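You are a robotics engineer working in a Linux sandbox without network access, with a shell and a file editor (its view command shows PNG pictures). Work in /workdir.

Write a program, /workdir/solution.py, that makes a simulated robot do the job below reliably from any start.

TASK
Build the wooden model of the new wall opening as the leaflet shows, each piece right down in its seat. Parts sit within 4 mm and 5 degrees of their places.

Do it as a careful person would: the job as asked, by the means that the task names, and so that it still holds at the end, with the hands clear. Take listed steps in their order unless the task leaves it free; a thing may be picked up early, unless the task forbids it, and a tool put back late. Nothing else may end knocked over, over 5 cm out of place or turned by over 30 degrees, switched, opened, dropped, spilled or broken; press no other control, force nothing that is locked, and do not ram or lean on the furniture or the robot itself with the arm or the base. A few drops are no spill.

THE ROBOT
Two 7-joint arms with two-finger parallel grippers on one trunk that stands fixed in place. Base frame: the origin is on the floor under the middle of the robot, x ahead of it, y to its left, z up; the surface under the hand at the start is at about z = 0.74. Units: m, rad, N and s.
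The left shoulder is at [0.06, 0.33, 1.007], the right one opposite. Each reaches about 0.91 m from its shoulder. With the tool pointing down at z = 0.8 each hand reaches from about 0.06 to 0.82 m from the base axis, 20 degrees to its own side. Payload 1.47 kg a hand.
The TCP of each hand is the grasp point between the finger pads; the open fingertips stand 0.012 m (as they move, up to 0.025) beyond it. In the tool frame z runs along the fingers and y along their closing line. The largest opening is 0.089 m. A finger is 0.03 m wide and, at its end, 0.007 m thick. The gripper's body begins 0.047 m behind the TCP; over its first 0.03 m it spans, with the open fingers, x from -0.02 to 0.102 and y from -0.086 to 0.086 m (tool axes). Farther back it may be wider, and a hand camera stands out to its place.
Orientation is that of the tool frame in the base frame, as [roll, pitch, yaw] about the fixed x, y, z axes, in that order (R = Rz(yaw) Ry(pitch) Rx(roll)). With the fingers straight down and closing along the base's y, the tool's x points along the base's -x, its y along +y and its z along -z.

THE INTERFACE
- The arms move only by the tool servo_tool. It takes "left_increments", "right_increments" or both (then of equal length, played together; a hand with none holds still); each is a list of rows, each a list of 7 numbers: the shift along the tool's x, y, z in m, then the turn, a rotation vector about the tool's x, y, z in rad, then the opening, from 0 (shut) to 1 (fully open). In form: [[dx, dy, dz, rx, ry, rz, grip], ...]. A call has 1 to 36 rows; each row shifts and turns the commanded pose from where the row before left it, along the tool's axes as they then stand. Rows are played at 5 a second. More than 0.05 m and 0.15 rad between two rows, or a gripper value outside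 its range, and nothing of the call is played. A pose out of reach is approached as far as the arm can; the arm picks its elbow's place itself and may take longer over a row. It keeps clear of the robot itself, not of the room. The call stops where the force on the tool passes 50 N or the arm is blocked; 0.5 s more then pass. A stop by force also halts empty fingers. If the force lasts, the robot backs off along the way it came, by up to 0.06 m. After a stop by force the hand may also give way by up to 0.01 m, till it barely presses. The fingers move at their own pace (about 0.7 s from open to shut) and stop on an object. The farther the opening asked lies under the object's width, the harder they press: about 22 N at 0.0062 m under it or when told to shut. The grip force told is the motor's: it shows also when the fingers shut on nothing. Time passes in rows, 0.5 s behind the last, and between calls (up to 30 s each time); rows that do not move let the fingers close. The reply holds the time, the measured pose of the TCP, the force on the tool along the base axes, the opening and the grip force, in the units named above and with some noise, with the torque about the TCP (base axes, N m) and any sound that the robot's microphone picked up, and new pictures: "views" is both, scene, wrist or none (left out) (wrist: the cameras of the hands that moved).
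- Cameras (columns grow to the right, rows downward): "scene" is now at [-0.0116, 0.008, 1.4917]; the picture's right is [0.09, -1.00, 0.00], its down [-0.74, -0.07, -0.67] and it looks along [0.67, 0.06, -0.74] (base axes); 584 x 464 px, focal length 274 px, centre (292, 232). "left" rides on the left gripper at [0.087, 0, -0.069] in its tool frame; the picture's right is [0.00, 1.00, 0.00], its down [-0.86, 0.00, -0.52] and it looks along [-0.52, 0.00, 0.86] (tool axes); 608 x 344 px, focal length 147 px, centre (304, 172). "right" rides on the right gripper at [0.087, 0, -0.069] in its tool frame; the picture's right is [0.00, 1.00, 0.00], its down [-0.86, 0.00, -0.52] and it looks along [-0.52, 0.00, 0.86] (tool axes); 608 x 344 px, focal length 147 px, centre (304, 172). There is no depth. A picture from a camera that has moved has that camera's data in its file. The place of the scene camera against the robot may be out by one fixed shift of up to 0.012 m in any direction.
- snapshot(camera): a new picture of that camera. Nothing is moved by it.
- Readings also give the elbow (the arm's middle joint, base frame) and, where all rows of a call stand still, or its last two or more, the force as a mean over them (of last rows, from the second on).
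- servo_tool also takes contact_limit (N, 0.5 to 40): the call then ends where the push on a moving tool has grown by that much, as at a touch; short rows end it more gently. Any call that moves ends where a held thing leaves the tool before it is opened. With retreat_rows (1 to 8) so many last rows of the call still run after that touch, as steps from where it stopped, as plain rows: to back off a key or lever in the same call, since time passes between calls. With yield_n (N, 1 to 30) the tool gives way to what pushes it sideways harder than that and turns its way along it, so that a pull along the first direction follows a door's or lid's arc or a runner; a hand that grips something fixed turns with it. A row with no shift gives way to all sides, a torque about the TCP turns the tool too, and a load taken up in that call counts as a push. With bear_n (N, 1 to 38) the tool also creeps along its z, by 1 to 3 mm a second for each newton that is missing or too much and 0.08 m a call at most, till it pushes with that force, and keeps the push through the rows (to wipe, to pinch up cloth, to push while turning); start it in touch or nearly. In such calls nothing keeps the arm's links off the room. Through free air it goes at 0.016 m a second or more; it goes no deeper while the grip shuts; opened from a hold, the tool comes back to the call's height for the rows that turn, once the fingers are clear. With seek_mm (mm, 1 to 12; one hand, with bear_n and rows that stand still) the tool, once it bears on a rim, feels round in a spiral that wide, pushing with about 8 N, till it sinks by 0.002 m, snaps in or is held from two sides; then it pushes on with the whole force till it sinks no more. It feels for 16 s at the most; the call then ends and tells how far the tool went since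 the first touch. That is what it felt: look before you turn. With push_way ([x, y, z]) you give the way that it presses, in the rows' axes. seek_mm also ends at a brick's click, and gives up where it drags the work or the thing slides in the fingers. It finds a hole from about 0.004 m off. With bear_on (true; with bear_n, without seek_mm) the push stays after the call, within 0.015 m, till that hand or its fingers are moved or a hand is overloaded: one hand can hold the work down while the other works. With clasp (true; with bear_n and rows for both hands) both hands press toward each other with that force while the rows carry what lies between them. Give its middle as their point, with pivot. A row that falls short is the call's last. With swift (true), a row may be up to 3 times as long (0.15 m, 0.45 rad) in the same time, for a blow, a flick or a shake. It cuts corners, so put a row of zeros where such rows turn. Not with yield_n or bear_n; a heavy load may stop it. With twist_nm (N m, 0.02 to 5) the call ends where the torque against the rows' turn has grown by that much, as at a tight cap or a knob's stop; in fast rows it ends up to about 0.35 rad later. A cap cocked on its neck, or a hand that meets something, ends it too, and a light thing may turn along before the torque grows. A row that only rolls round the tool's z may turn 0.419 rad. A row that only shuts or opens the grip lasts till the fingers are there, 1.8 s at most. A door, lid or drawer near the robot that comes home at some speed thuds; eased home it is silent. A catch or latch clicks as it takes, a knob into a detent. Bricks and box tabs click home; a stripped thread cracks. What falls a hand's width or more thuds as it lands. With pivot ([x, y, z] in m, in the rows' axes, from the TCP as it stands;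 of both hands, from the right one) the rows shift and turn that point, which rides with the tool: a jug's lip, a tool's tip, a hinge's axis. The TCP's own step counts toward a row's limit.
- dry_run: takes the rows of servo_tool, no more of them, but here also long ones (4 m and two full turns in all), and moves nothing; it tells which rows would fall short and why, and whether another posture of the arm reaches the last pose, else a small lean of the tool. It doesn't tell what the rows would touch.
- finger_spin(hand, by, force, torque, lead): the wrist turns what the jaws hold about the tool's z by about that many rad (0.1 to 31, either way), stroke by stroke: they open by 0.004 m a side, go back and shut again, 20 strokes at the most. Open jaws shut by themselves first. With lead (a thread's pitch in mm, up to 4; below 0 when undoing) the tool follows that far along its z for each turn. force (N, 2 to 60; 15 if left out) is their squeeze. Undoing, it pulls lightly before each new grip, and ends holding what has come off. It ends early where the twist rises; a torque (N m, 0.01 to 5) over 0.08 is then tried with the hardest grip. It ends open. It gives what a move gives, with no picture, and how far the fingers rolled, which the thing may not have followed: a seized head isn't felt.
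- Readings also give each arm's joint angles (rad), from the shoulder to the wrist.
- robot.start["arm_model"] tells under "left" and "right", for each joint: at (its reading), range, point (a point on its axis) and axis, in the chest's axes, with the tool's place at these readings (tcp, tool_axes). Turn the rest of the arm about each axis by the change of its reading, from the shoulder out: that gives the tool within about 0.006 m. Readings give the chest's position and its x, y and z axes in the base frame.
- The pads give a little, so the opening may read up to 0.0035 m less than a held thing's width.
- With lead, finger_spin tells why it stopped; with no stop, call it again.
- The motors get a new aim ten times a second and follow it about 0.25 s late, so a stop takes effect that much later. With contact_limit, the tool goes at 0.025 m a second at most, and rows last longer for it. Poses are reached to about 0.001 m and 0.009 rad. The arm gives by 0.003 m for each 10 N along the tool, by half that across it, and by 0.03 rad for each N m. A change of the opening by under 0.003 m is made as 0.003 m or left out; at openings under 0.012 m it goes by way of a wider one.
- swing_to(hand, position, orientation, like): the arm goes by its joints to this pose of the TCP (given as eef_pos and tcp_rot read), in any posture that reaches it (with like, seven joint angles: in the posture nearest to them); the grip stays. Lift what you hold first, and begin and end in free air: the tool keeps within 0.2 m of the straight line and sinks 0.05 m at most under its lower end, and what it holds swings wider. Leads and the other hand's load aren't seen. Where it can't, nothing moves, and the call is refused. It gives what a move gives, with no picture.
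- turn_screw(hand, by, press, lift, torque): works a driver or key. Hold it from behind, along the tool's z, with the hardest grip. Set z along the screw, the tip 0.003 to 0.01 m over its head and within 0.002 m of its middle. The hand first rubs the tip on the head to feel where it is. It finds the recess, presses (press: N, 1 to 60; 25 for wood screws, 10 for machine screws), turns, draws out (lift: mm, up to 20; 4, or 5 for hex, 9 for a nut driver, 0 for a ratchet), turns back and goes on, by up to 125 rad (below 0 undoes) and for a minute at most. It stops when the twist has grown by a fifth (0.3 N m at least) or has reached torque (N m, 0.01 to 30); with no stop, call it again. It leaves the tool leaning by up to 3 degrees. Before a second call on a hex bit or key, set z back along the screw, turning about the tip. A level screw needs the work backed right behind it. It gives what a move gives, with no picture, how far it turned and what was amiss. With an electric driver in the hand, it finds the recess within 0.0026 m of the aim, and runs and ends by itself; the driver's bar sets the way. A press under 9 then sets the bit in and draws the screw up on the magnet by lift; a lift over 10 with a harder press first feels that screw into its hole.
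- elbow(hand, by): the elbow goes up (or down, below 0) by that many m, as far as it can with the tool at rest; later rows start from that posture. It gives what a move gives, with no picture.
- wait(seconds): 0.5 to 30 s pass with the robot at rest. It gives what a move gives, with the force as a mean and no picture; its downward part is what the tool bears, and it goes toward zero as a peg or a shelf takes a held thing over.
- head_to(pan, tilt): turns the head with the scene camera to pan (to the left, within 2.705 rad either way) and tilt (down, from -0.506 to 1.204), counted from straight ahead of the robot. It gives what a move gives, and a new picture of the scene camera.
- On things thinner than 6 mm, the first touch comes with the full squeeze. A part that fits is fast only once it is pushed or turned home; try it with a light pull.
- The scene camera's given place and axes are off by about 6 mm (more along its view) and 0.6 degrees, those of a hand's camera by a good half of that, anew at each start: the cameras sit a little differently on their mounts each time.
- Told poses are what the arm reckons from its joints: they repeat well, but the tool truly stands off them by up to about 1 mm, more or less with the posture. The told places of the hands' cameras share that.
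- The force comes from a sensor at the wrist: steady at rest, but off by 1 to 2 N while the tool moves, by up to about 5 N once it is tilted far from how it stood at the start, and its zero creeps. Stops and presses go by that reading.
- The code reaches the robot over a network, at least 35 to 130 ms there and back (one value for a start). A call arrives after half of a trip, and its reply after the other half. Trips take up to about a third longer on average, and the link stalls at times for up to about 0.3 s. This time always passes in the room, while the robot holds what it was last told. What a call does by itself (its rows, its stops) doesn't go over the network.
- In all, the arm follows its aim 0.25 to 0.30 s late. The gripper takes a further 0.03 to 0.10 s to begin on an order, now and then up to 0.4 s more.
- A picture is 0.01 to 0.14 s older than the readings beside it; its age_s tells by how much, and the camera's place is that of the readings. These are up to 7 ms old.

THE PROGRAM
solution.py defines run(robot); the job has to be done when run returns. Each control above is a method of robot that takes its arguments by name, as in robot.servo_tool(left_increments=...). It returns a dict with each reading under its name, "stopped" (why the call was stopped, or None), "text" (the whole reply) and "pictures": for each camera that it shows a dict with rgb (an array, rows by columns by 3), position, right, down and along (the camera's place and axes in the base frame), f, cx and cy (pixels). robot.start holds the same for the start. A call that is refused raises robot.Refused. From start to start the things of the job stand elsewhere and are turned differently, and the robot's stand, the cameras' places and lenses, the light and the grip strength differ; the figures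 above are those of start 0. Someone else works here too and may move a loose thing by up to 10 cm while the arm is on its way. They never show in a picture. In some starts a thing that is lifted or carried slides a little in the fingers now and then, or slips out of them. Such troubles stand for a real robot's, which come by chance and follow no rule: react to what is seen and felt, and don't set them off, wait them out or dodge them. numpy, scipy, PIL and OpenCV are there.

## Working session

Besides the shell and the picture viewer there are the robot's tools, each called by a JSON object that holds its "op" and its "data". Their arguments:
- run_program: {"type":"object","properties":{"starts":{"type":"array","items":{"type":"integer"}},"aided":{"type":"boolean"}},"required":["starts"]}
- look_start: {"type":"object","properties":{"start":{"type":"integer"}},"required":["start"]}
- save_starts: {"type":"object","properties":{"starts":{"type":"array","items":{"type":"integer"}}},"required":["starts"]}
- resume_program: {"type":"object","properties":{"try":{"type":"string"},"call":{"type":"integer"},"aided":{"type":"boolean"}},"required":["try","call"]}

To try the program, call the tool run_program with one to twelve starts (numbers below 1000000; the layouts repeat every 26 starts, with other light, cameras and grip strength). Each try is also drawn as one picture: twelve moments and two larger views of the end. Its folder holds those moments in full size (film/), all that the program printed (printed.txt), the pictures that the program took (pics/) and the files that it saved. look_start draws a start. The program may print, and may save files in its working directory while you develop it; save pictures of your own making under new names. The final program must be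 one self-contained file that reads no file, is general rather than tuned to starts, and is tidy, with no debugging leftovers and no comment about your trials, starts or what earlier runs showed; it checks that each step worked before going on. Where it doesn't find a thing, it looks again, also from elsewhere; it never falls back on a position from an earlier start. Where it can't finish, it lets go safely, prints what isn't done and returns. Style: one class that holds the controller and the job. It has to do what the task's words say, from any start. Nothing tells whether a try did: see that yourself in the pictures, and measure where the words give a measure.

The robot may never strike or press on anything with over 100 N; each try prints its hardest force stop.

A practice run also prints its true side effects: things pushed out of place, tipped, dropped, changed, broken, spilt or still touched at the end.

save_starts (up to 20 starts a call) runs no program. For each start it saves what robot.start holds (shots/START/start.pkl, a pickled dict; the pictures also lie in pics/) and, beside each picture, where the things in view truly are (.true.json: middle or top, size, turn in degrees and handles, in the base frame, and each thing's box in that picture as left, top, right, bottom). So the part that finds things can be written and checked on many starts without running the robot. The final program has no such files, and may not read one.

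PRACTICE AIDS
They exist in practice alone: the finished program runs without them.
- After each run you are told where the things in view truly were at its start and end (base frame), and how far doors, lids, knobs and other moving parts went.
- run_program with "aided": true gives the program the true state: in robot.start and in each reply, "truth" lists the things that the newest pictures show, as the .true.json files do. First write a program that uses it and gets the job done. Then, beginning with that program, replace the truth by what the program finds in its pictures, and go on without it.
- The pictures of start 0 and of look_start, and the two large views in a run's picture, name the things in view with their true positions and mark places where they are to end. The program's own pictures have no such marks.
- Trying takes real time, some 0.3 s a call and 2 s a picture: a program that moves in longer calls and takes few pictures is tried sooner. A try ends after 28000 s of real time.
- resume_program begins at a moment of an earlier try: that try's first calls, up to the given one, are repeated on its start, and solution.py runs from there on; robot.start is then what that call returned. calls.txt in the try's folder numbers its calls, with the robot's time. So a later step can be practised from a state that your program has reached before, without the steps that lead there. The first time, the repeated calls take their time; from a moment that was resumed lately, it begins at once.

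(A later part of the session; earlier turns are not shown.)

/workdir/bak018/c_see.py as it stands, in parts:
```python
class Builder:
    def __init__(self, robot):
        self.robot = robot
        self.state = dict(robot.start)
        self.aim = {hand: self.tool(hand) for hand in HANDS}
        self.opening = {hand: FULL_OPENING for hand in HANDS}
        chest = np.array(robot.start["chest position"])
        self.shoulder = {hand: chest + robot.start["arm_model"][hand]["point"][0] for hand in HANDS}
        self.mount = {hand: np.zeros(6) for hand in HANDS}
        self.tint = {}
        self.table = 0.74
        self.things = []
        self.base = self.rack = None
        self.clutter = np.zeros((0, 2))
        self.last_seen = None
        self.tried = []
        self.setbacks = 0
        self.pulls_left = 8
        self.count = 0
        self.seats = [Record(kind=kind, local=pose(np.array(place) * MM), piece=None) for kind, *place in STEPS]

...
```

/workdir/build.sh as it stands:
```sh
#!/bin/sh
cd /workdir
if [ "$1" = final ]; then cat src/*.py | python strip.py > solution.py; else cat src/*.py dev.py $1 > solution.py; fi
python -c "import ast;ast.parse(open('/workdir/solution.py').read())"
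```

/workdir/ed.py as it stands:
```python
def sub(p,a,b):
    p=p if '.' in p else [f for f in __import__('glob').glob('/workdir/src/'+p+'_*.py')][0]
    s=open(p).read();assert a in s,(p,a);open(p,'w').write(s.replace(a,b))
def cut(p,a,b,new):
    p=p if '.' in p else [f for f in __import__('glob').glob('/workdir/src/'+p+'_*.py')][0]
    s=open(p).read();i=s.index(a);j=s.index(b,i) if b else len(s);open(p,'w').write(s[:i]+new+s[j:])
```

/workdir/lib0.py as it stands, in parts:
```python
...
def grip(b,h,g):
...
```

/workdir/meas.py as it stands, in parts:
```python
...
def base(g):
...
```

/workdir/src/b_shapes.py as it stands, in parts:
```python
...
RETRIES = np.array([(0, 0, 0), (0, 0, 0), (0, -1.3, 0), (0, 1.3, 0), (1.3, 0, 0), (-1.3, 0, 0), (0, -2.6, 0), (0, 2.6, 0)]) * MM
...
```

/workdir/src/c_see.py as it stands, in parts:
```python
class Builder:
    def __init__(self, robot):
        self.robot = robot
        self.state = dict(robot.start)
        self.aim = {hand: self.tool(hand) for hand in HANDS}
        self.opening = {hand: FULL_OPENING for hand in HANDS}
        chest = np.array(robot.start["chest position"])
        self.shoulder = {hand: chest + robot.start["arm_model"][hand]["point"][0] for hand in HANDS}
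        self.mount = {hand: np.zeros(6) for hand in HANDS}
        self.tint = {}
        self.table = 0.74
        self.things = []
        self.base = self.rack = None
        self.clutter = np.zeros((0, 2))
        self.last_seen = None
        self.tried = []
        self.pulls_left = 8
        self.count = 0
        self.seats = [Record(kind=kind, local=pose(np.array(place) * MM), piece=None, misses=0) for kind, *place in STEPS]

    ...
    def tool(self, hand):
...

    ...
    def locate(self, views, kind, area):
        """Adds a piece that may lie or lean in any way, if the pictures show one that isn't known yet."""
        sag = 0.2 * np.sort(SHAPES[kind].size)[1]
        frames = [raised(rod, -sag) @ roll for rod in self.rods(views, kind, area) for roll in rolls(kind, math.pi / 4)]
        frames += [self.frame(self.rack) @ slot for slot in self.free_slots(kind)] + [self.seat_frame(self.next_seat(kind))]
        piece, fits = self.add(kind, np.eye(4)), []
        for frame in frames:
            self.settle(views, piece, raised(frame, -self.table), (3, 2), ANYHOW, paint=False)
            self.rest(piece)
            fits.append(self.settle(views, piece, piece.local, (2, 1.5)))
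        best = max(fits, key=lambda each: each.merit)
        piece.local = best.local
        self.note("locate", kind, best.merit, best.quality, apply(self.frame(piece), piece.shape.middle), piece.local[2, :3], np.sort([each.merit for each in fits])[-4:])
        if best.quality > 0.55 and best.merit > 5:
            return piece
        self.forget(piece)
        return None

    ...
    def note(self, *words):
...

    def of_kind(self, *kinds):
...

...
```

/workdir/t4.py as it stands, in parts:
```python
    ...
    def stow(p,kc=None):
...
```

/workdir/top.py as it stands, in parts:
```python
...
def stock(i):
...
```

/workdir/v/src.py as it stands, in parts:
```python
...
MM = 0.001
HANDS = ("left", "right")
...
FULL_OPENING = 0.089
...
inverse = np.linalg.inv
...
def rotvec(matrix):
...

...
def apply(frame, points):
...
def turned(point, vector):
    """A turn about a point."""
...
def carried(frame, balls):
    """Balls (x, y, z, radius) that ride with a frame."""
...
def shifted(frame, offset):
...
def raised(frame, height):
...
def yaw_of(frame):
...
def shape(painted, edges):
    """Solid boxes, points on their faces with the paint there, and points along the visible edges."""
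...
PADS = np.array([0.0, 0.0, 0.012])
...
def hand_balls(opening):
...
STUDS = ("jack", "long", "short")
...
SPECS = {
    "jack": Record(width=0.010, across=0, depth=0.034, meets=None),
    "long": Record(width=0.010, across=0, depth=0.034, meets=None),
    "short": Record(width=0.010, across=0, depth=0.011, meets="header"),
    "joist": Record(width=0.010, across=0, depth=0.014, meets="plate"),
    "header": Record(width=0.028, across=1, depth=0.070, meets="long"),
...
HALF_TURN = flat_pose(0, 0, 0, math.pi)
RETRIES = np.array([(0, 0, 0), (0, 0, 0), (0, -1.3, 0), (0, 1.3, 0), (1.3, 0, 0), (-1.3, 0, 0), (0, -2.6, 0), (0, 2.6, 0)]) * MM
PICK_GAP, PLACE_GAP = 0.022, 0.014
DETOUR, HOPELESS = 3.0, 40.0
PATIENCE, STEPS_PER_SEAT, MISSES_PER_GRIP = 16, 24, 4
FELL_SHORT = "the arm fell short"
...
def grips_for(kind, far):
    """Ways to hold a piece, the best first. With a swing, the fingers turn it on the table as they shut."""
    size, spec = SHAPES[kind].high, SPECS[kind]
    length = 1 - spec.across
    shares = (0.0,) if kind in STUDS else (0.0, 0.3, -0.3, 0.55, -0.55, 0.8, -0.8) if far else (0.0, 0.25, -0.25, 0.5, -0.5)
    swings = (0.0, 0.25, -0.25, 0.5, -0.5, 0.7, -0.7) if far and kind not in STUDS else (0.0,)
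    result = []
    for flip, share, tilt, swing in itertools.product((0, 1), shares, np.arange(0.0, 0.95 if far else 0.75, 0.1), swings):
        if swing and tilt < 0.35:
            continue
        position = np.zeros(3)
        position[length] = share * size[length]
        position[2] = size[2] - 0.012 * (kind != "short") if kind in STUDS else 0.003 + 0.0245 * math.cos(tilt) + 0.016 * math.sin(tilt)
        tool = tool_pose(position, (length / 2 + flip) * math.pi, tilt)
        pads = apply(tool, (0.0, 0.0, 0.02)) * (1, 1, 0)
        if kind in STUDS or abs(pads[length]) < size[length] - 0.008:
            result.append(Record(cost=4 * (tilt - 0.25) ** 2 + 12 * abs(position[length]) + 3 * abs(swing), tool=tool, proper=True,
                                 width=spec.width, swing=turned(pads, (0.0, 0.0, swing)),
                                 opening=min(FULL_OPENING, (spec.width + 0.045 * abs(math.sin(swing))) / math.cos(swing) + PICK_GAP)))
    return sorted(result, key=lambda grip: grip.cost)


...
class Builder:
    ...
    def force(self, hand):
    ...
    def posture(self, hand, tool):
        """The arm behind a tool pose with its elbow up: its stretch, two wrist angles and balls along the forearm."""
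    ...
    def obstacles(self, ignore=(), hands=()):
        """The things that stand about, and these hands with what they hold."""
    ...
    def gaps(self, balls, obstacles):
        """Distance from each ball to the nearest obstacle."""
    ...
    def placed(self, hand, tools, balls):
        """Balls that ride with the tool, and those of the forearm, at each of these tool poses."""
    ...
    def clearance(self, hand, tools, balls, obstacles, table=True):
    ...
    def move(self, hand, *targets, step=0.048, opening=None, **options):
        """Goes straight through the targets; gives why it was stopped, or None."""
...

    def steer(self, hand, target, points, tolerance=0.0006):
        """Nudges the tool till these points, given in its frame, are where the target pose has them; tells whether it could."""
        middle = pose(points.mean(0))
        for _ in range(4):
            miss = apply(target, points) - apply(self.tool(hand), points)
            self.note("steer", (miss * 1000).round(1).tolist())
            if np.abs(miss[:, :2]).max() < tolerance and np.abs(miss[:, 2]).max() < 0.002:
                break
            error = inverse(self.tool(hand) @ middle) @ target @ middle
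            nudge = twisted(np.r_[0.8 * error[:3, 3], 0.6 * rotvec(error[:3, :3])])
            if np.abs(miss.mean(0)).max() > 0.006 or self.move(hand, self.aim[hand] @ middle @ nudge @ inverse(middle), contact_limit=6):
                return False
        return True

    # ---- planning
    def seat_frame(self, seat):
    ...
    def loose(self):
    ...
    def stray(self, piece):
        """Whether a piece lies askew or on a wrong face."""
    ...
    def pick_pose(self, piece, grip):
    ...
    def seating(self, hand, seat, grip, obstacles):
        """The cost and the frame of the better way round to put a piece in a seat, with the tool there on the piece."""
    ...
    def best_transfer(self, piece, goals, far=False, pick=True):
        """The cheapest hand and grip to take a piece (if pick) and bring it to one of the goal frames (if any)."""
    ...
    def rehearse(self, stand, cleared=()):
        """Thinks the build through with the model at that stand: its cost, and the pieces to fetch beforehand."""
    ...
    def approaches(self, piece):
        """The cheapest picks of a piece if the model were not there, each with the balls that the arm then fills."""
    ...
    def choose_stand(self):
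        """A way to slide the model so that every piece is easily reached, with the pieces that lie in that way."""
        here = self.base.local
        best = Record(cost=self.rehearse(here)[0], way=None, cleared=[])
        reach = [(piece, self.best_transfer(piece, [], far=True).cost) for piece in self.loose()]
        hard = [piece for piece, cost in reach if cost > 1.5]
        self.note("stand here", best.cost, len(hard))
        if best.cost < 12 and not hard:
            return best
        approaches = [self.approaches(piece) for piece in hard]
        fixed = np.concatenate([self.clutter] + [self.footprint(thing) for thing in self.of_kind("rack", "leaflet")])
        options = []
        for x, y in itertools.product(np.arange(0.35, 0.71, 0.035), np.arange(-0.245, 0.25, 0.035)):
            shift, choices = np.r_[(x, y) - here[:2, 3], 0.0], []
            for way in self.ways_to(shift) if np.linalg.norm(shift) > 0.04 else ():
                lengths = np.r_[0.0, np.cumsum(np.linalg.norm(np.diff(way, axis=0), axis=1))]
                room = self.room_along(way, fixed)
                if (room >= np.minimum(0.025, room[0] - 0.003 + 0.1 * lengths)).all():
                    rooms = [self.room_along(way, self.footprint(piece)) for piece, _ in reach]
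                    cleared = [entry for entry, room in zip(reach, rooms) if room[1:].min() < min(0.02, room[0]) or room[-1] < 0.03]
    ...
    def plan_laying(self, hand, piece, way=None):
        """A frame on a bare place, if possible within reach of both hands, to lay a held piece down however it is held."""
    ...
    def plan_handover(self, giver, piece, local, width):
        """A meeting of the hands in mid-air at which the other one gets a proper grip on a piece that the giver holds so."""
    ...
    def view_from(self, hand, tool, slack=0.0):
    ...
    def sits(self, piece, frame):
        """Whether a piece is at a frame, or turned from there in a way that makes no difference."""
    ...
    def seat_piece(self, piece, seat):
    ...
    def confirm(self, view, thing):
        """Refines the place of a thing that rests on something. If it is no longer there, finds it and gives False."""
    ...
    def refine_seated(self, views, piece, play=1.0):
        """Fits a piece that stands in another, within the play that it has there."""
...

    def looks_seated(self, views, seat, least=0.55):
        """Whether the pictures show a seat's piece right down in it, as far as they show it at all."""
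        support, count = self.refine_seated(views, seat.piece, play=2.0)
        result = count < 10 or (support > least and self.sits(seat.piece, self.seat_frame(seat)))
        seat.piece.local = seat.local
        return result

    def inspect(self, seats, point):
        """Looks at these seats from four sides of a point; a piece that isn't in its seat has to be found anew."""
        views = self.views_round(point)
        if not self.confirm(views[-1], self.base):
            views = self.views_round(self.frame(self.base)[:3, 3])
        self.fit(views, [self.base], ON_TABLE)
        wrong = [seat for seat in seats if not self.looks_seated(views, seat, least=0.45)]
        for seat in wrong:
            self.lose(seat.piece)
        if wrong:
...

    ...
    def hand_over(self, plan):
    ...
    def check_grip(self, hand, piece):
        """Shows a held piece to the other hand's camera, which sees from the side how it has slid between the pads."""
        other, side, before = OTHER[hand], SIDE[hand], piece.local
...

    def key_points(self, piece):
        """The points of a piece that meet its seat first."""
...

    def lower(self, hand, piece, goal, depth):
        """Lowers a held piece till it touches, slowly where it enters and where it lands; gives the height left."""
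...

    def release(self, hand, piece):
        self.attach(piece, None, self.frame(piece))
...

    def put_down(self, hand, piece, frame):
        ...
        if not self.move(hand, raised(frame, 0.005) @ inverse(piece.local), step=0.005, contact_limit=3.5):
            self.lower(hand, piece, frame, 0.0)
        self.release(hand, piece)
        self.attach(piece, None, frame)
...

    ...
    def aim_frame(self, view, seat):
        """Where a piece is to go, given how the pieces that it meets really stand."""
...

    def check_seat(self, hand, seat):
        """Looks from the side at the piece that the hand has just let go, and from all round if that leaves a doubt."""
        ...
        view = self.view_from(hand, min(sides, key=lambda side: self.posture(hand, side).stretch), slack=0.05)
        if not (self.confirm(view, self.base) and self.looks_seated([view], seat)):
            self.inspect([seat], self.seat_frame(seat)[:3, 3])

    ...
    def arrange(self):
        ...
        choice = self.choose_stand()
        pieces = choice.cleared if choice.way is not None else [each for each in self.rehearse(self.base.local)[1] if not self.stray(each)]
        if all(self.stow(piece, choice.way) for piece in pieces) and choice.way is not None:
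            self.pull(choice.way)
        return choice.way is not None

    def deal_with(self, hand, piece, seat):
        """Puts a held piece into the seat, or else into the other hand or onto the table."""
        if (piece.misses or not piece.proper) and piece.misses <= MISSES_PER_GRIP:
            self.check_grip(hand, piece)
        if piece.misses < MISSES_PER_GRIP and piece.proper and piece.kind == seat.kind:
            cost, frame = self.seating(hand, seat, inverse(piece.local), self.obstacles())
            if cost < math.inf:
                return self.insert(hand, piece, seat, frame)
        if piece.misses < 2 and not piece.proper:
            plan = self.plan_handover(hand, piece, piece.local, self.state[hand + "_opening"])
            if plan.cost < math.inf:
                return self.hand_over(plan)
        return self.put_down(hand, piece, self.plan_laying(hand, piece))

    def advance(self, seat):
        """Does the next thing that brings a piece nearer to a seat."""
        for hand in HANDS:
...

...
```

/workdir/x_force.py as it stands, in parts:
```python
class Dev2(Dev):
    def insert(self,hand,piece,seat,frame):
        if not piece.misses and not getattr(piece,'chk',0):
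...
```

```bash
cd /workdir && mkdir -p bak019 && cp src/*.py bak019/ && cat > v/e1.py <<'EOF'
from ed import *
cut('d','    def steer(',None,'''    def steer(self, hand, target, points, tolerance=0.0006):
        """Nudges the tool till these points, given in its frame, are where the target pose has them."""
        for attempt in range(6):
            reached = apply(self.tool(hand), points)
            miss, middle = apply(target, points) - reached, reached.mean(0)
            self.note("steer", (miss * 1000).round(1).tolist())
            if np.abs(miss * (1, 1, 0.3)).max() < tolerance + 0.0001 * attempt or np.abs(miss.mean(0)).max() > 0.006:
                return
            lever = reached[0] - middle
            turn = np.cross(lever, miss[0] - miss.mean(0)) / max(lever @ lever, 1e-9)
            if self.move(hand, shifted(turned(middle, 0.6 * turn) @ self.aim[hand], 0.7 * miss.mean(0)), contact_limit=6):
                return

''')
cut('f','    def lower(','    def release(','''    def height_over(self, piece, goal):
        return self.frame(piece)[2, 3] - goal[2, 3]

    def lower(self, hand, piece, goal, level, force, aside=(0.0, 0.0, 0.0)):
        """Lowers a held piece to a level over its goal, or till it pushes with that force; gives the height left."""
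        target = raised(shifted(self.aim[hand], aside), level - self.height_over(piece, goal))
        stopped = self.move(hand, target, step=0.00125, contact_limit=force)
        self.note("down", round(self.height_over(piece, goal) * 1000, 1), self.force(hand), bool(stopped))
        return self.height_over(piece, goal)

    def lift(self, hand, piece, goal, level):
        self.move(hand, raised(self.aim[hand], level - self.height_over(piece, goal)), step=0.004, contact_limit=12)

''')
sub('f','''            self.lower(hand, piece, frame, 0.0)
''','''            self.lower(hand, piece, frame, -0.002, 5)
''')
cut('f','    def insert(','    def check_seat(','''    def probe(self, hand, piece, goal, offset, level):
        """Lowers a piece from a level, this far beside its goal, gently till it has entered; gives the height at which it stops."""
        depth = SPECS[piece.kind].depth
        entry = raised(shifted(goal, goal[:3, :3] @ offset), level) @ inverse(piece.local)
        if not self.move(hand, self.aim[hand] @ inverse(self.tool(hand)) @ entry, step=0.004, contact_limit=5):
            self.steer(hand, entry, apply(piece.local, self.key_points(piece)))
        height = self.lower(hand, piece, goal, depth - 0.007, 5.5)
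        if height > depth - 0.0015:
            return height
        upright = -0.5 * offset[1] * goal[:3, 1] * (piece.kind in STUDS)
        return self.lower(hand, piece, goal, -0.003, 10, upright)

    def feel_in(self, hand, piece, goal):
        """Tries the goal, then a little to each side of it; tells whether the piece is down."""
        depth, heights = SPECS[piece.kind].depth, []
        for offset in PROBES:
            heights.append(self.probe(hand, piece, goal, offset, max([depth] + heights) + 0.004))
            if heights[-1] < min(MOST_SLIDE, 0.35 * depth):
                return True
            self.lift(hand, piece, goal, max([depth] + heights) + 0.009)
        # A piece that has slid down between the pads is home sooner than expected.
        home = min(MOST_SLIDE, 0.8 * depth)
        deepest = PROBES[np.argmax(np.array(heights) < min(heights) + 0.0015)]
        return min(heights) < home and self.probe(hand, piece, goal, deepest, max([depth] + heights) + 0.004) < home

    def insert(self, hand, piece, seat, frame):
        hover, flip = SPECS[piece.kind].depth + 0.022, inverse(self.seat_frame(seat)) @ frame
        view = self.view_from(hand, raised(frame, hover) @ inverse(piece.local))
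        if not self.confirm(view, self.base):
            return
        if self.feel_in(hand, piece, self.aim_frame(view, seat) @ flip):
            self.release(hand, piece)
            self.seat_piece(piece, seat)
            self.check_seat(hand, seat)
        else:
            piece.misses += 1
            self.lift(hand, piece, frame, hover)

''')
cut('f','    def deal_with(','    def advance(','''    def deal_with(self, hand, piece, seat):
        """Puts a held piece into the seat, or else into the other hand or onto the table, to be taken anew."""
        hopeful = piece.misses < (3 if piece.kind in STUDS else 1 + (not piece.proper))
        if hopeful and (piece.misses or not piece.proper):
            self.check_grip(hand, piece)
        if hopeful and piece.proper and piece.kind == seat.kind:
            cost, frame = self.seating(hand, seat, inverse(piece.local), self.obstacles())
            if cost < math.inf:
                return self.insert(hand, piece, seat, frame)
        if hopeful and not piece.proper:
            plan = self.plan_handover(hand, piece, piece.local, self.state[hand + "_opening"])
            if plan.cost < math.inf:
                return self.hand_over(plan)
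        return self.put_down(hand, piece, self.plan_laying(hand, piece))

''')
cut('f','        best = max(fits, key=lambda each: each.merit)\n        piece.local = best.local if best.quality > 0.55','    def key_points(','''        best = max(fits, key=lambda each: each.merit)
        axis, pads = best.local[:3, piece.shape.along], apply(inverse(before), PADS)
        along = (apply(best.local, piece.shape.middle) - apply(before, piece.shape.middle)) @ axis
        piece.local = shifted(best.local, -along * axis) if best.quality > 0.5 else before
        self.note("grip", best.quality, best.merit, round(along * 1000, 1), (apply(piece.local, self.key_points(piece)) - apply(before, self.key_points(piece))).round(4).ravel() * 1000, (rotvec((best.local @ inverse(before))[:3, :3]) * 1000).round(0))

'''.replace("axis, pads = best.local[:3, piece.shape.along], apply(inverse(before), PADS)","axis = best.local[:3, piece.shape.along]"))
sub('f','''sees from the side how it has slid between the pads."""''','''sees from the side how it has turned and slid across its length."""''')
cut('f','    def looks_seated(','    def inspect(','''    def looks_seated(self, views, seat, least):
        """Whether a seat's piece is right down in it, unless the pictures clearly speak against that."""
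        support, count = self.refine_seated(views, seat.piece, play=2.0)
        result = (least - support) * count < 5 and (count < 30 or self.sits(seat.piece, self.seat_frame(seat)))
        seat.piece.local = seat.local
        return result

''')
sub('f','self.looks_seated(views, seat, least=0.45)','self.looks_seated(views, seat, 0.48)')
sub('f','self.looks_seated([view], seat)','self.looks_seated([view], seat, 0.62)')
cut('b','RETRIES =','PICK_GAP','PROBES = np.array([(0, 0, 0), (0, -2.2, 0), (0, 2.2, 0), (-2, 0, 0), (2, 0, 0), (0, -4.2, 0), (0, 4.2, 0)]) * MM\nMOST_SLIDE = 0.012\n')
sub('b','PATIENCE, STEPS_PER_SEAT, MISSES_PER_GRIP = 16, 24, 4','PATIENCE, STEPS_PER_SEAT = 16, 24')
sub('c','piece=None, misses=0) for kind','piece=None) for kind')
EOF
python v/e1.py 2>&1 | tail -3 || true; PYTHONPATH=/workdir python v/e1.py; grep -n "misses" src/*.py | cut -c1-140
```

```text
src/c_see.py:27:        thing = Record(kind=kind, shape=SHAPES[kind], local=local, parent=parent, seat=None, proper=True, misses=0, number=s
src/f_job.py:195:        piece.parent, piece.local, piece.proper, piece.misses = hand, local, grip.proper, 0
src/f_job.py:368:            piece.misses += 1
src/f_job.py:391:        hopeful = piece.misses < (3 if piece.kind in STUDS else 1 + (not piece.proper))
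src/f_job.py:392:        if hopeful and (piece.misses or not piece.proper):
src/f_job.py:442:                self.held(hand).misses += 1Traceback (most recent call last):
  File "/workdir/v/e1.py", line 30, in <module>
    sub('f','''            self.lower(hand, piece, frame, 0.0)
    ~~~^^^^^^^^^^^^^^^^^^^^^^^^^^^^^^^^^^^^^^^^^^^^^^^^^^^^^^^
    ''','''            self.lower(hand, piece, frame, -0.002, 5)
    ^^^^^^^^^^^^^^^^^^^^^^^^^^^^^^^^^^^^^^^^^^^^^^^^^^^^^^^^^^^^
    ''')
    ^^^^
  File "/workdir/ed.py", line 3, in sub
    s=open(p).read();assert a in s,(p,a);open(p,'w').write(s.replace(a,b))
                            ^^^^^^
AssertionError: ('/workdir/src/f_job.py', '            self.lower(hand, piece, frame, 0.0)\n')
```

```bash
cd /workdir && ls bak019 && grep -c "def height_over" src/f_job.py bak019/f_job.py; grep -c "RETRIES" bak019/b_shapes.py; cp bak019/*.py src/ && PYTHONPATH=/workdir python v/e1.py && grep -c "def height_over" src/f_job.py && grep -n "def steer\|def lower\|def lift\|def probe\|def feel_in\|def insert" src/*.py && ./build.sh && echo built
```

```text
a_math.py
b_shapes.py
c_see.py
d_move.py
e_plan.py
f_job.py
src/f_job.py:2
bak019/f_job.py:0
1
1
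src/d_move.py:208:    def steer(self, hand, target, points, tolerance=0.0006):
src/f_job.py:249:    def lower(self, hand, piece, goal, level, force, aside=(0.0, 0.0, 0.0)):
src/f_job.py:256:    def lift(self, hand, piece, goal, level):
src/f_job.py:330:    def probe(self, hand, piece, goal, offset, level):
src/f_job.py:342:    def feel_in(self, hand, piece, goal):
src/f_job.py:355:    def insert(self, hand, piece, seat, frame):
built
```

```bash
cd /workdir && cat t4.py; cat top.py | head -30
```

```text
from top import *
import os
for i in map(int,sys.argv[1:]):
    f=f'v/stock{i}.pkl'
    if not os.path.exists(f):
        b=builder(i);b.take_stock(views(b,survey(i)));pickle.dump({k:v for k,v in vars(b).items() if k!='robot'},open(f,'wb'))
    b=stock(i);t1=time.time();N=[];b.note=lambda *w:N.append(w)
    o=f'{i} {b.base.local[:2,3]} {math.degrees(yaw_of(b.base.local)):.0f}'
    def stow(p,kc=None):
        pl=b.plan_stowing(p,kc);T=b.pick_pose(p,pl.grip);st=b.posture(pl.hand,T).stretch;b.attach(p,None,pl.goal);return f' [{p.kind[0]}{pl.hand[0]} {pl.cost:.1f}'+(f' t{math.acos(-T[2,2]):.1f} s{yaw_of(pl.grip.swing):.1f} st{st:.3f}' if pl.cost>1.5 else '')+']'
    try:
        for k in range(8):
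            N.clear();c=b.choose_stand();o+=' | %.0f'%N[0][1]
            if c.way is None: break
            o+=f' >{b.base.local[:2,3]+c.way[-1,:2]}'
            for p in c.cleared: o+=stow(p,c.way)
            pl=b.plan_pull(c.way);o+=f' pull {pl.hand[0]} a{pl.grip[0,3]:.2f} r{pl.roll} {len(pl.stroke)}/{len(c.way)}';b.base.local=shifted(b.base.local,pl.stroke[-1])
        for p in b.rehearse(b.base.local)[1]: o+=stow(p)
        o+=' final %.1f'%b.rehearse(b.base.local)[0]
    except Trouble as e: o+=' TROUBLE '+str(e)
    print(o,'%.0fs'%(time.time()-t1),flush=True);np.save(f'v/top{i}.npy',top(b,300,str(i)))
from off import *
def top(b,s=420,title=''):
    im=np.full((int(.95*s),int(1.4*s),3),40,np.uint8)
    px=lambda P:np.c_[(0.7-P[:,1])*s,(1.08-P[:,0])*s].round().astype(np.int32)
    for u in px(b.clutter): cv2.circle(im,tuple(map(int,u)),2,(110,110,110),-1)
    C={'white':(255,255,255),'base':(200,150,80),'rack':(150,150,110),'joist':(255,255,0),'header':(255,140,0),'plate':(255,70,70),'leaflet':(120,120,160),'board':(120,120,160)}
    for t in b.things:
        for lo,hi in t.shape.boxes:
            P=apply(b.frame(t),np.array(list(itertools.product(*zip(lo,hi)))))
            cv2.fillConvexPoly(im,cv2.convexHull(px(P)),C['white'] if t.kind=='base' and hi[2]>.2 else C.get(t.kind,(0,255,0)))
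    for h in HANDS: cv2.circle(im,tuple(map(int,px(np.array([[.14,.33*SIDE[h]]]))[0])),4,(0,200,255),-1)
    cv2.putText(im,title,(3,20),0,.7,(255,255,0),2);return im
def stock(i):
    b=builder(i);vars(b).update({k:v for k,v in pickle.load(open(f'v/stock{i}.pkl','rb')).items() if k!='note'});return b
if __name__=='__main__': grid([top(stock(int(i)),title=i) for i in sys.argv[1:]],3)
```

```bash
cd /workdir && export OMP_NUM_THREADS=1 OPENBLAS_NUM_THREADS=1 && (timeout 550 python t4.py 16 0 > v/p1.txt 2>&1 & timeout 550 python t4.py 18 8 > v/p2.txt 2>&1; wait); cat v/p1.txt v/p2.txt; python top.py 16 18 0 8 2 25
```

```text
16 [0.62 0.05] -90 | 18 TROUBLE the joist is out of reach 6s
0 [ 0.64 -0.01] -90 | 46 >[0.35 0.  ] [pr 0.4] [jl 0.4] pull r a0.07 r0.0 13/13 | 17 final 17.4 12s
18 [ 0.6  -0.09] -87 | 55 [pl 5.2 t0.8 s0.0 st0.610] final 47.8 11s
8 [ 0.62 -0.09] -89 | 48 >[ 0.42 -0.07] [pr 1.2] [jl 0.3] pull r a0.00 r0.0 9/9 | 7 final 7.4 9s
```

View /workdir/v/a.png

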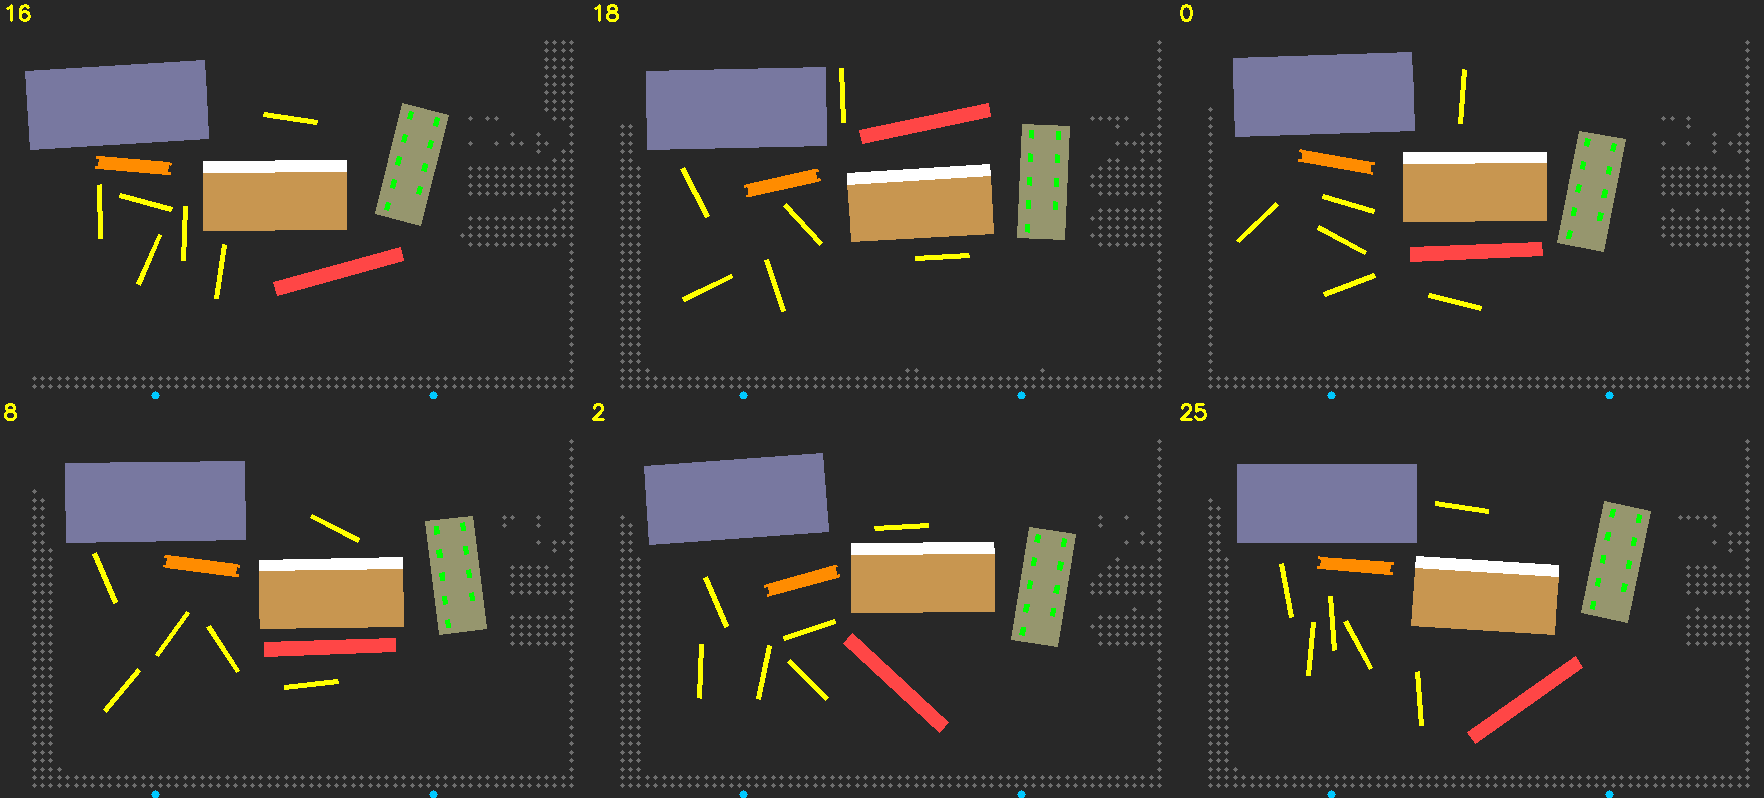

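```bash
cd /workdir && export OMP_NUM_THREADS=1 OPENBLAS_NUM_THREADS=1 && cat > t20.py <<'EOF'
from top import *
for i in map(int,sys.argv[1:]):
    b=stock(i);b.note=lambda *w:print('  ',*[round(x,1) if isinstance(x,float) else x for x in w])
    for p in b.loose():
        c=b.best_transfer(p,[],far=True).cost
        if c>1.5:
            A=b.approaches(p);print(i,p.kind,p.local[:2,3],round(yaw_of(p.local),2),'now',round(c,1),'without model',len(A),[round(a[0],1) for a in A[:5]])
            if not A:
                ob=b.obstacles([p,b.base]);R=[]
                for g,h in itertools.product(grips_for(p.kind,True),HANDS):
                    T=b.pick_pose(p,g);ts=[raised(T,x) for x in (0,.025,.05)]
                    R.append((max(b.posture(h,t).stretch for t in ts),b.clearance(h,ts,hand_balls(g.opening),ob,table=False),h,round(math.acos(-T[2,2]),1),round(yaw_of(g.swing),2),g.tool[1,3].round(3),round(b.gaps(carried(b.frame(p)@g.swing,p.shape.balls),ob).min(),3)))
                for r in sorted(R)[:12]: print('    %.3f %.3f'%r[:2],*r[2:])
    b.choose_stand()
EOF
python t20.py 16 18
```

```text
16 joist [0.8  0.01] 3.0 now inf without model 25 [np.float64(2.6), np.float64(2.6), np.float64(2.7), np.float64(2.8), np.float64(2.8)]
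   stand here 17.6 1
   stand [0.42 0.04] 2 13.9 26.5
   stand [0.39 0.04] 2 14.0 24.0
   stand [0.39 0.  ] 2 14.1 25.0
   stand [0.35 0.04] 2 14.3 25.0
   stand [0.35 0.07] 2 14.4 28.3
   stand [0.35 0.  ] 2 14.4 22.8
18 plate [ 0.79 -0.1 ] 1.78 now 4.5 without model 25 [np.float64(2.5), np.float64(2.6), np.float64(2.6), np.float64(2.7), np.float64(2.7)]
18 joist [0.85 0.1 ] 1.62 now inf without model 0 []
    0.557 -0.012 left 0.9 -0.25 0.051 0.03
    0.558 -0.023 left 0.9 -0.5 0.051 0.025
    0.562 -0.013 left 0.8 -0.25 0.051 0.031
    0.563 -0.024 left 0.8 -0.5 0.051 0.025
    0.563 -0.023 left 0.9 -0.7 0.051 0.021
    0.563 -0.010 left 0.9 0.0 0.051 0.032
    0.569 -0.023 left 0.8 -0.7 0.051 0.022
    0.570 -0.010 left 0.8 0.0 0.051 0.032
    0.571 -0.015 left 0.7 -0.25 0.051 0.031
    0.571 -0.024 left 0.7 -0.5 0.051 0.026
    0.572 -0.024 left 0.9 -0.25 0.035 0.026
    0.572 -0.024 left 0.9 -0.5 0.035 0.017
   stand here 55.0 2
   stand [ 0.56 -0.1 ] 1 49.3 57.7
   stand [ 0.53 -0.1 ] 1 49.6 57.7
   stand [ 0.53 -0.07] 1 49.8 59.0
   stand [ 0.49 -0.1 ] 1 49.8 57.9
   stand [ 0.49 -0.07] 1 50.1 58.6
   stand [ 0.46 -0.1 ] 1 50.2 58.3
```

```bash
cd /workdir && grep -h -E "take (plate|header)" runs/01[6-9]*/log.txt | awk '{print $4,$5,$6,$7,$8,$9,$10,$11,$12,$13}' | sort | uniq | awk '{printf "%s | ", $0} END {print ""}' | cut -c1-2600; n=$(grep "take plate" runs/019_start11/log.txt | head -1 | awk '{print $1}'); awk -v n=$n '$1>=n+4 && $1<=n+14' runs/019_start11/trace.txt | sed 's/q\[.*el\[[^]]*\]//' 
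```

```text
header left 0.18 0.20 0.00 [0. 0. 0.03]   | header left 0.22 0.20 0.00 [0. 0. 0.03]   | header left 0.24 0.20 0.00 [0. 0. 0.03]   | header left 0.26 0.20 0.00 [0. 0. 0.03]   | header left 0.27 0.20 0.00 [0. 0. 0.03]   | header left 0.28 0.20 0.00 [0. 0. 0.03]   | header left 0.48 0.20 0.00 [0. 0. 0.03]   | header left 0.71 0.30 0.00 [-0.022 0. 0.031]   | header left 0.72 0.20 0.00 [0. 0. 0.03]   | header left 0.76 0.30 0.00 [-0.022 0. 0.031]   | header left 1.51 0.40 0.00 [-0.022 0. 0.032]   | header left 1.77 0.40 0.00 [-0.022 0. 0.032]   | header left 3.00 0.50 0.00 [ 0.033 -0.006 0.028]  | header left 3.17 0.50 0.00 [0.011 0.007 0.031]   | header right 0.25 0.20 0.00 [0. 0. 0.03]   | header right 0.88 0.30 0.00 [-0.022 0. 0.031]   | header right 0.89 0.30 0.00 [0.022 0. 0.031]   | header right 5.65 0.90 -0.70 [-0.027 0. 0.031]   | plate left 0.06 0.20 0.00 [0. 0. 0.03]   | plate left 0.07 0.20 0.00 [0. 0. 0.03]   | plate left 0.09 0.20 0.00 [0. 0. 0.03]   | plate left 0.12 0.20 0.00 [0. 0. 0.03]   | plate left 0.16 0.20 0.00 [0. 0. 0.03]   | plate left 0.50 0.40 0.00 [0. 0. 0.032]   | plate left 0.70 0.00 0.00 [0. 0. 0.028]   | plate left 0.74 0.20 0.00 [0. 0. 0.03]   | plate left 2.08 0.25 0.00 [-0.006 0.009 0.009]   | plate left 2.16 0.25 0.00 [-0.006 0.013 0.017]   | plate right 0.09 0.20 0.00 [0. 0. 0.03]   | plate right 0.17 0.20 0.00 [0. 0. 0.03]   | plate right 0.19 0.20 0.00 [0. 0. 0.03]   | plate right 0.20 0.20 0.00 [0. 0. 0.03]   | plate right 0.32 0.20 0.00 [0. 0. 0.03]   | plate right 0.39 0.20 0.00 [0. 0. 0.03]   | plate right 0.40 0.20 0.00 [0. 0. 0.03]   | plate right 0.43 0.20 0.00 [0. 0. 0.03]   | plate right 0.46 0.10 0.00 [0. 0. 0.029]   | plate right 0.75 0.40 0.00 [0. 0. 0.032]   | plate right 0.76 0.40 0.00 [0. 0. 0.032]   | plate right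 0.77 0.50 0.00 [0. 0. 0.032]   | plate right 0.94 0.20 0.00 [0. 0. 0.03]   | plate right 0.96 0.20 0.00 [0. 0. 0.03]   | plate right 1.00 0.20 0.00 [0. 0. 0.03]   | plate right 1.13 0.20 0.00 [-0.047 0. 0.03 ]  | 
438 1018.4 r rows1 [0.4424, -0.2089, 0.8222]  F[-0.1, -0.1, -0.1] w54.0 g0
439 1021.3 r rows11 [0.4426, -0.206, 0.7735]  F[-0.1, -0.2, -0.1] w54.0 g0
440 1023.0 r rows1 [0.4426, -0.206, 0.7738]  F[-0.4, -0.3, 0.1] w31.9 g23
441 1025.0 r rows7 [0.4429, -0.2055, 0.8087]  F[-0.3, 0.1, -0.9] w31.9 g23
442 1028.8 r rows16 [0.4288, -0.0887, 1.2302]  F[-0.2, 0.1, -0.9] w31.9 g23
443 1033.7 l rows21 [0.4297, 0.0907, 1.1691]  F[-3.4, -1.4, -1.0] w41.4 g0
444 1034.5 l rows1 [0.4294, 0.091, 1.1692]  F[-3.5, -1.3, -0.7] w41.4 g0
445 1039.3 l rows21 [0.2993, 0.5407, 1.1392]  F[-0.8, 0.3, -0.3] w41.4 g0
446 1043.8 r rows14 [0.6874, -0.081, 1.0048]  F[0.3, 0.4, -1.1] w31.9 g23
447 1044.7 r rows1 [0.6871, -0.0809, 1.0051]  F[0.2, 0.6, -0.9] w31.9 g23
448 1045.9 r rows3 [0.6895, -0.0808, 0.9914]  F[0.2, 0.7, -1.3] w31.9 g23
```

```bash
cd /workdir && export OMP_NUM_THREADS=1 OPENBLAS_NUM_THREADS=1 && cat > v/e2.py <<'EOF'
from ed import *
sub('b','(0.0, 0.3, -0.3, 0.55, -0.55, 0.8, -0.8) if far','(0.0, 0.3, -0.3, 0.55, -0.55, 0.8, -0.8, 1.08, -1.08) if far')
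sub('b','abs(pads[length]) < size[length] - 0.008:','abs(pads[length]) < min(0.115, size[length] - 0.008):')
sub('e','''        approaches = [self.approaches(piece) for piece in hard]
''','''        approaches = [self.approaches(piece) for piece in hard]
        best.cost += 2 * DETOUR * any(cost == math.inf and self.approaches(piece) for piece, cost in reach)
''')
sub('f','''        pieces = choice.cleared if choice.way is not None else [each for each in self.rehearse(self.base.local)[1] if not self.stray(each)]
''','''        pieces = choice.cleared
        if choice.way is None:
            pieces = [each for each in self.rehearse(self.base.local)[1]
                      if not self.stray(each) and self.best_transfer(each, [], far=True).cost < math.inf]
''')
sub('t4.py',"for p in b.rehearse(b.base.local)[1]: o+=stow(p)","for p in b.rehearse(b.base.local)[1]: o+=stow(p) if b.best_transfer(p,[],far=True).cost<math.inf else ' later'")
EOF
PYTHONPATH=. python v/e2.py; python t20.py 18 | head -24; (timeout 550 python t4.py 16 18 0 2 3 5 13 > v/p1.txt 2>&1 & timeout 550 python t4.py 25 9 12 17 20 22 > v/p2.txt 2>&1; wait); cat v/p1.txt v/p2.txt
```

```text
18 plate [ 0.79 -0.1 ] 1.78 now 4.5 without model 25 [np.float64(2.5), np.float64(2.6), np.float64(2.6), np.float64(2.7), np.float64(2.7)]
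18 joist [0.85 0.1 ] 1.62 now inf without model 0 []
    0.541 -0.010 left 0.9 -0.25 0.069 0.035
    0.541 -0.010 left 0.9 -0.5 0.069 0.033
    0.546 -0.010 left 0.8 -0.25 0.069 0.035
    0.546 -0.010 left 0.8 -0.5 0.069 0.034
    0.547 -0.018 left 0.9 -0.7 0.069 0.032
    0.547 -0.002 left 0.9 0.0 0.069 0.032
    0.552 -0.018 left 0.8 -0.7 0.069 0.033
    0.554 -0.002 left 0.8 0.0 0.069 0.032
    0.557 -0.012 left 0.9 -0.25 0.051 0.03
    0.558 -0.023 left 0.9 -0.5 0.051 0.025
    0.562 -0.013 left 0.8 -0.25 0.051 0.031
    0.563 -0.024 left 0.8 -0.5 0.051 0.025
   stand here 55.0 2
   stand [ 0.56 -0.1 ] 1 49.3 57.7
   stand [ 0.53 -0.1 ] 1 49.6 57.7
   stand [ 0.53 -0.07] 1 49.8 59.0
   stand [ 0.49 -0.1 ] 1 50.0 57.9
   stand [ 0.49 -0.07] 1 50.1 58.6
   stand [ 0.46 -0.1 ] 1 50.2 58.4
16 [0.62 0.05] -90 | 17 later final 16.6 7s
18 [ 0.6  -0.09] -87 | 55 [pl 5.2 t0.8 s0.0 st0.610] final 47.8 11s
0 [ 0.64 -0.01] -90 | 46 >[0.35 0.  ] [pr 0.4] [jl 0.4] pull r a0.07 r0.0 13/13 | 17 final 17.4 13s
2 [ 0.66 -0.1 ] -90 | 50 >[ 0.49 -0.1 ] [pr 0.4] pull r a-0.00 r0.15 4/9 | 13 [jl 3.5 t0.8 s0.2 st0.604] final 8.2 13s
3 [ 0.62 -0.1 ] 84 | 52 >[ 0.39 -0.1 ] [pl 0.5] pull r a0.00 r0.0 11/11 | 17 [hr 5.7 t0.9 s-0.7 st0.621] final 8.8 24s
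5 [ 0.63 -0.1 ] -92 | 86 >[0.42 0.  ] [pr 0.4] [jl 0.3] [jl 0.1] pull r a0.03 r0.0 11/11 | 12 [jr 6.0 t0.6 s-0.7 st0.625] final 5.4 15s
13 [ 0.65 -0.08] -92 | 50 >[ 0.39 -0.07] [pr 0.2] pull r a0.07 r0.0 13/13 | 12 [hl 3.5 t0.7 s0.2 st0.618] final 5.9 10s
25 [ 0.61 -0.04] -94 | 46 >[ 0.35 -0.03] [pr 0.6] [jl 0.1] pull r a-0.00 r0.0 13/13 | 13 [jr 5.3 t0.6 s-0.7 st0.617] final 5.8 18s
9 [ 0.62 -0.07] -85 | 23 >[ 0.35 -0.03] [pl 0.2] pull l a-0.04 r0.0 13/13 | 11 [jr 2.4 t0.5 s0.5 st0.606] final 6.0 14s
12 [ 0.62 -0.07] -90 | 47 >[ 0.46 -0.1 ] [pl 1.9 t0.2 s0.0 st0.442] [jr 0.1] pull r a0.00 r0.0 9/9 | 10 final 9.6 14s
17 [ 0.62 -0.03] -84 | 46 >[0.35 0.  ] [pr 0.5] [jl 0.0] pull l a-0.04 r0.0 13/13 | 9 final 8.6 14s
20 [ 0.63 -0.06] -94 | 47 >[ 0.42 -0.1 ] [pl 1.1] [jr 0.3] pull r a0.00 r0.0 11/11 | 12 final 11.7 13s
22 [ 0.66 -0.12] 174 | 135 >[ 0.49 -0.07] [pr 0.2] pull r a0.00 r0.0 9/9 | 12 [jl 2.8 t0.5 s0.7 st0.605] final 6.9 15s
```

```bash
cd /workdir && export OMP_NUM_THREADS=1 OPENBLAS_NUM_THREADS=1 && cat > t21.py <<'EOF'
from top import *
b=stock(18);p=max(b.of_kind('joist'),key=lambda p:p.local[0,3]);ob=b.obstacles([p,b.base])
L=b.of_kind('leaflet')[0];print('joist ends in leaflet frame',apply(inverse(b.frame(L)),apply(b.frame(p),[[0,.064,0],[0,-.064,0]]))*1000)
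for g in grips_for('joist',True):
    T=b.pick_pose(p,g)
    if abs(g.tool[1,3]-.069)<.002 and b.posture('left',T).stretch<.6 and abs(yaw_of(g.swing))<.3:
        out=[]
        for h in (0,.025,.05):
            B=b.placed('left',[raised(T,h)],hand_balls(g.opening));G=b.gaps(B,ob);k=G.argmin();hb=hand_balls(g.opening)
            out.append('%.0f@%s'%(G[k]*1000,(hb[k]*1000).round() if k<len(hb) else 'arm%d'%(k-len(hb))))
        print('tilt %.1f swing %.2f st %.3f'%(math.acos(-T[2,2]),yaw_of(g.swing),b.posture('left',T).stretch),*out)
b=stock(16);pf=b.plan_for
def spy(seat):
    r=pf(seat)
    if r.cost>1: 
        q=b.best_transfer(r.piece,[],far=True);T=b.pick_pose(q.piece,q.grip)
        print(seat.kind,round(r.cost,1),r.goal is None,q.hand,round(q.cost,1),'tilt %.1f swing %.2f st %.3f'%(math.acos(-T[2,2]),yaw_of(q.grip.swing),b.posture(q.hand,T).stretch),'room',b.clearance(q.hand,[T],hand_balls(q.grip.opening),b.obstacles([q.piece]),table=False))
    return r
b.plan_for=spy;b.rehearse(b.base.local)
EOF
python t21.py
```

```text
joist ends in leaflet frame [[254.94  56.54   0.02]
 [250.96 184.47   0.02]]
tilt 0.8 swing 0.00 st 0.554 -2@[  0. -38. -36.  10.] 6@[  0. -30. -28.  10.] 10@[  7. -24. -12.   9.]
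tilt 0.9 swing 0.00 st 0.547 -2@[  0. -38. -36.  10.] 6@[  0. -30. -28.  10.] 10@[  7. -24. -12.   9.]
tilt 0.8 swing 0.25 st 0.572 2@[ -7.  30. -13.   9.] 9@[  7. -30. -13.   9.] 13@[  7. -30. -13.   9.]
tilt 0.8 swing -0.25 st 0.546 -10@[  0. -44. -38.  10.] -7@[  0. -36. -29.  10.] -2@[ -7. -30. -13.   9.]
tilt 0.9 swing 0.25 st 0.566 -0@[ -7.  30. -27.   9.] 10@[  7. -30. -13.   9.] 13@[  7. -30. -13.   9.]
tilt 0.9 swing -0.25 st 0.541 -10@[  0. -44. -38.  10.] -7@[  0. -36. -29.  10.] -3@[ -7. -30. -13.   9.]
joist 11.6 True right 8.6 tilt 0.9 swing -0.25 st 0.597 room 0.005711165582825825
```

```bash
cd /workdir && export OMP_NUM_THREADS=1 OPENBLAS_NUM_THREADS=1 && cat > v/e2.py <<'EOF'
from ed import *
sub('b','swings = (0.0, 0.25, -0.25, 0.5, -0.5, 0.7, -0.7) if far','swings = (0.0, 0.11, -0.11, 0.25, -0.25, 0.5, -0.5, 0.7, -0.7) if far')
sub('b','''            result.append(Record(cost=4 * (tilt - 0.25) ** 2 + 12 * abs(position[length]) + 3 * abs(swing), tool=tool, proper=True,
                                 width=spec.width, swing=turned(pads, (0.0, 0.0, swing)),
                                 opening=min(FULL_OPENING, (spec.width + 0.045 * abs(math.sin(swing))) / math.cos(swing) + PICK_GAP)))
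''','''            opening = (spec.width + 0.045 * abs(math.sin(swing))) / math.cos(swing) + (PLACE_GAP if 0 < abs(swing) < 0.3 else PICK_GAP)
            result.append(Record(cost=4 * (tilt - 0.25) ** 2 + 12 * abs(position[length]) + 3 * abs(swing), tool=tool, proper=True,
                                 width=spec.width, swing=turned(pads, (0.0, 0.0, swing)), opening=min(FULL_OPENING, opening)))
''')
sub('e','best.cost += 2 * DETOUR * any(','best.cost += 3 * DETOUR * any(')
EOF
PYTHONPATH=. python v/e2.py; python t20.py 18 | head -12; (timeout 550 python t4.py 16 18 0 2 > v/p1.txt 2>&1 & timeout 550 python t4.py 3 5 13 25 > v/p2.txt 2>&1; wait); cat v/p1.txt v/p2.txt
```

```text
18 plate [ 0.79 -0.1 ] 1.78 now 4.5 without model 25 [np.float64(2.5), np.float64(2.6), np.float64(2.6), np.float64(2.6), np.float64(2.7)]
18 joist [0.85 0.1 ] 1.62 now inf without model 6 [np.float64(3.2), np.float64(3.9), np.float64(4.1), np.float64(4.6), np.float64(4.7)]
   stand here 55.0 2
   stand [ 0.39 -0.1 ] 1 13.9 71.8
   stand [ 0.39 -0.14] 1 13.9 108.5
   stand [ 0.35 -0.1 ] 1 14.2 106.9
   stand [ 0.35 -0.07] 1 14.2 68.3
   stand [ 0.35 -0.14] 1 14.3 143.5
   stand [ 0.39 -0.17] 1 14.4 144.8
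16 [0.62 0.05] -90 | 15 >[0.35 0.  ] [pr 0.5] [jl 0.0] pull l a0.00 r0.0 13/13 | 11 [jl 4.1 t0.7 s0.7 st0.609] final 5.9 18s
18 [ 0.6  -0.09] -87 | 55 [pl 5.2 t0.8 s0.0 st0.610] final 47.8 11s
0 [ 0.64 -0.01] -90 | 46 >[0.35 0.  ] [pr 0.4] [jl 0.4] pull r a0.07 r0.0 13/13 | 17 final 17.4 13s
2 [ 0.66 -0.1 ] -90 | 50 >[ 0.49 -0.1 ] [pr 0.4] pull r a-0.00 r0.15 4/9 | 13 [jl 3.5 t0.8 s0.2 st0.604] final 8.2 14s
3 [ 0.62 -0.1 ] 84 | 52 >[ 0.39 -0.1 ] [pl 0.5] pull r a0.00 r0.0 11/11 | 17 [hr 5.7 t0.9 s-0.7 st0.621] final 8.8 24s
5 [ 0.63 -0.1 ] -92 | 86 >[0.42 0.  ] [pr 0.4] [jl 0.3] [jl 0.1] pull r a0.03 r0.0 11/11 | 12 [jr 6.0 t0.6 s-0.7 st0.625] final 5.4 16s
13 [ 0.65 -0.08] -92 | 50 >[ 0.46 -0.07] [pr 0.5] pull r a0.07 r0.0 9/9 | 12 [hl 4.0 t0.9 s0.1 st0.620] final 5.5 13s
25 [ 0.61 -0.04] -94 | 46 >[ 0.35 -0.03] [pr 0.6] [jl 0.1] pull r a-0.00 r0.0 13/13 | 13 [jr 5.3 t0.6 s-0.7 st0.617] final 5.8 18s
```

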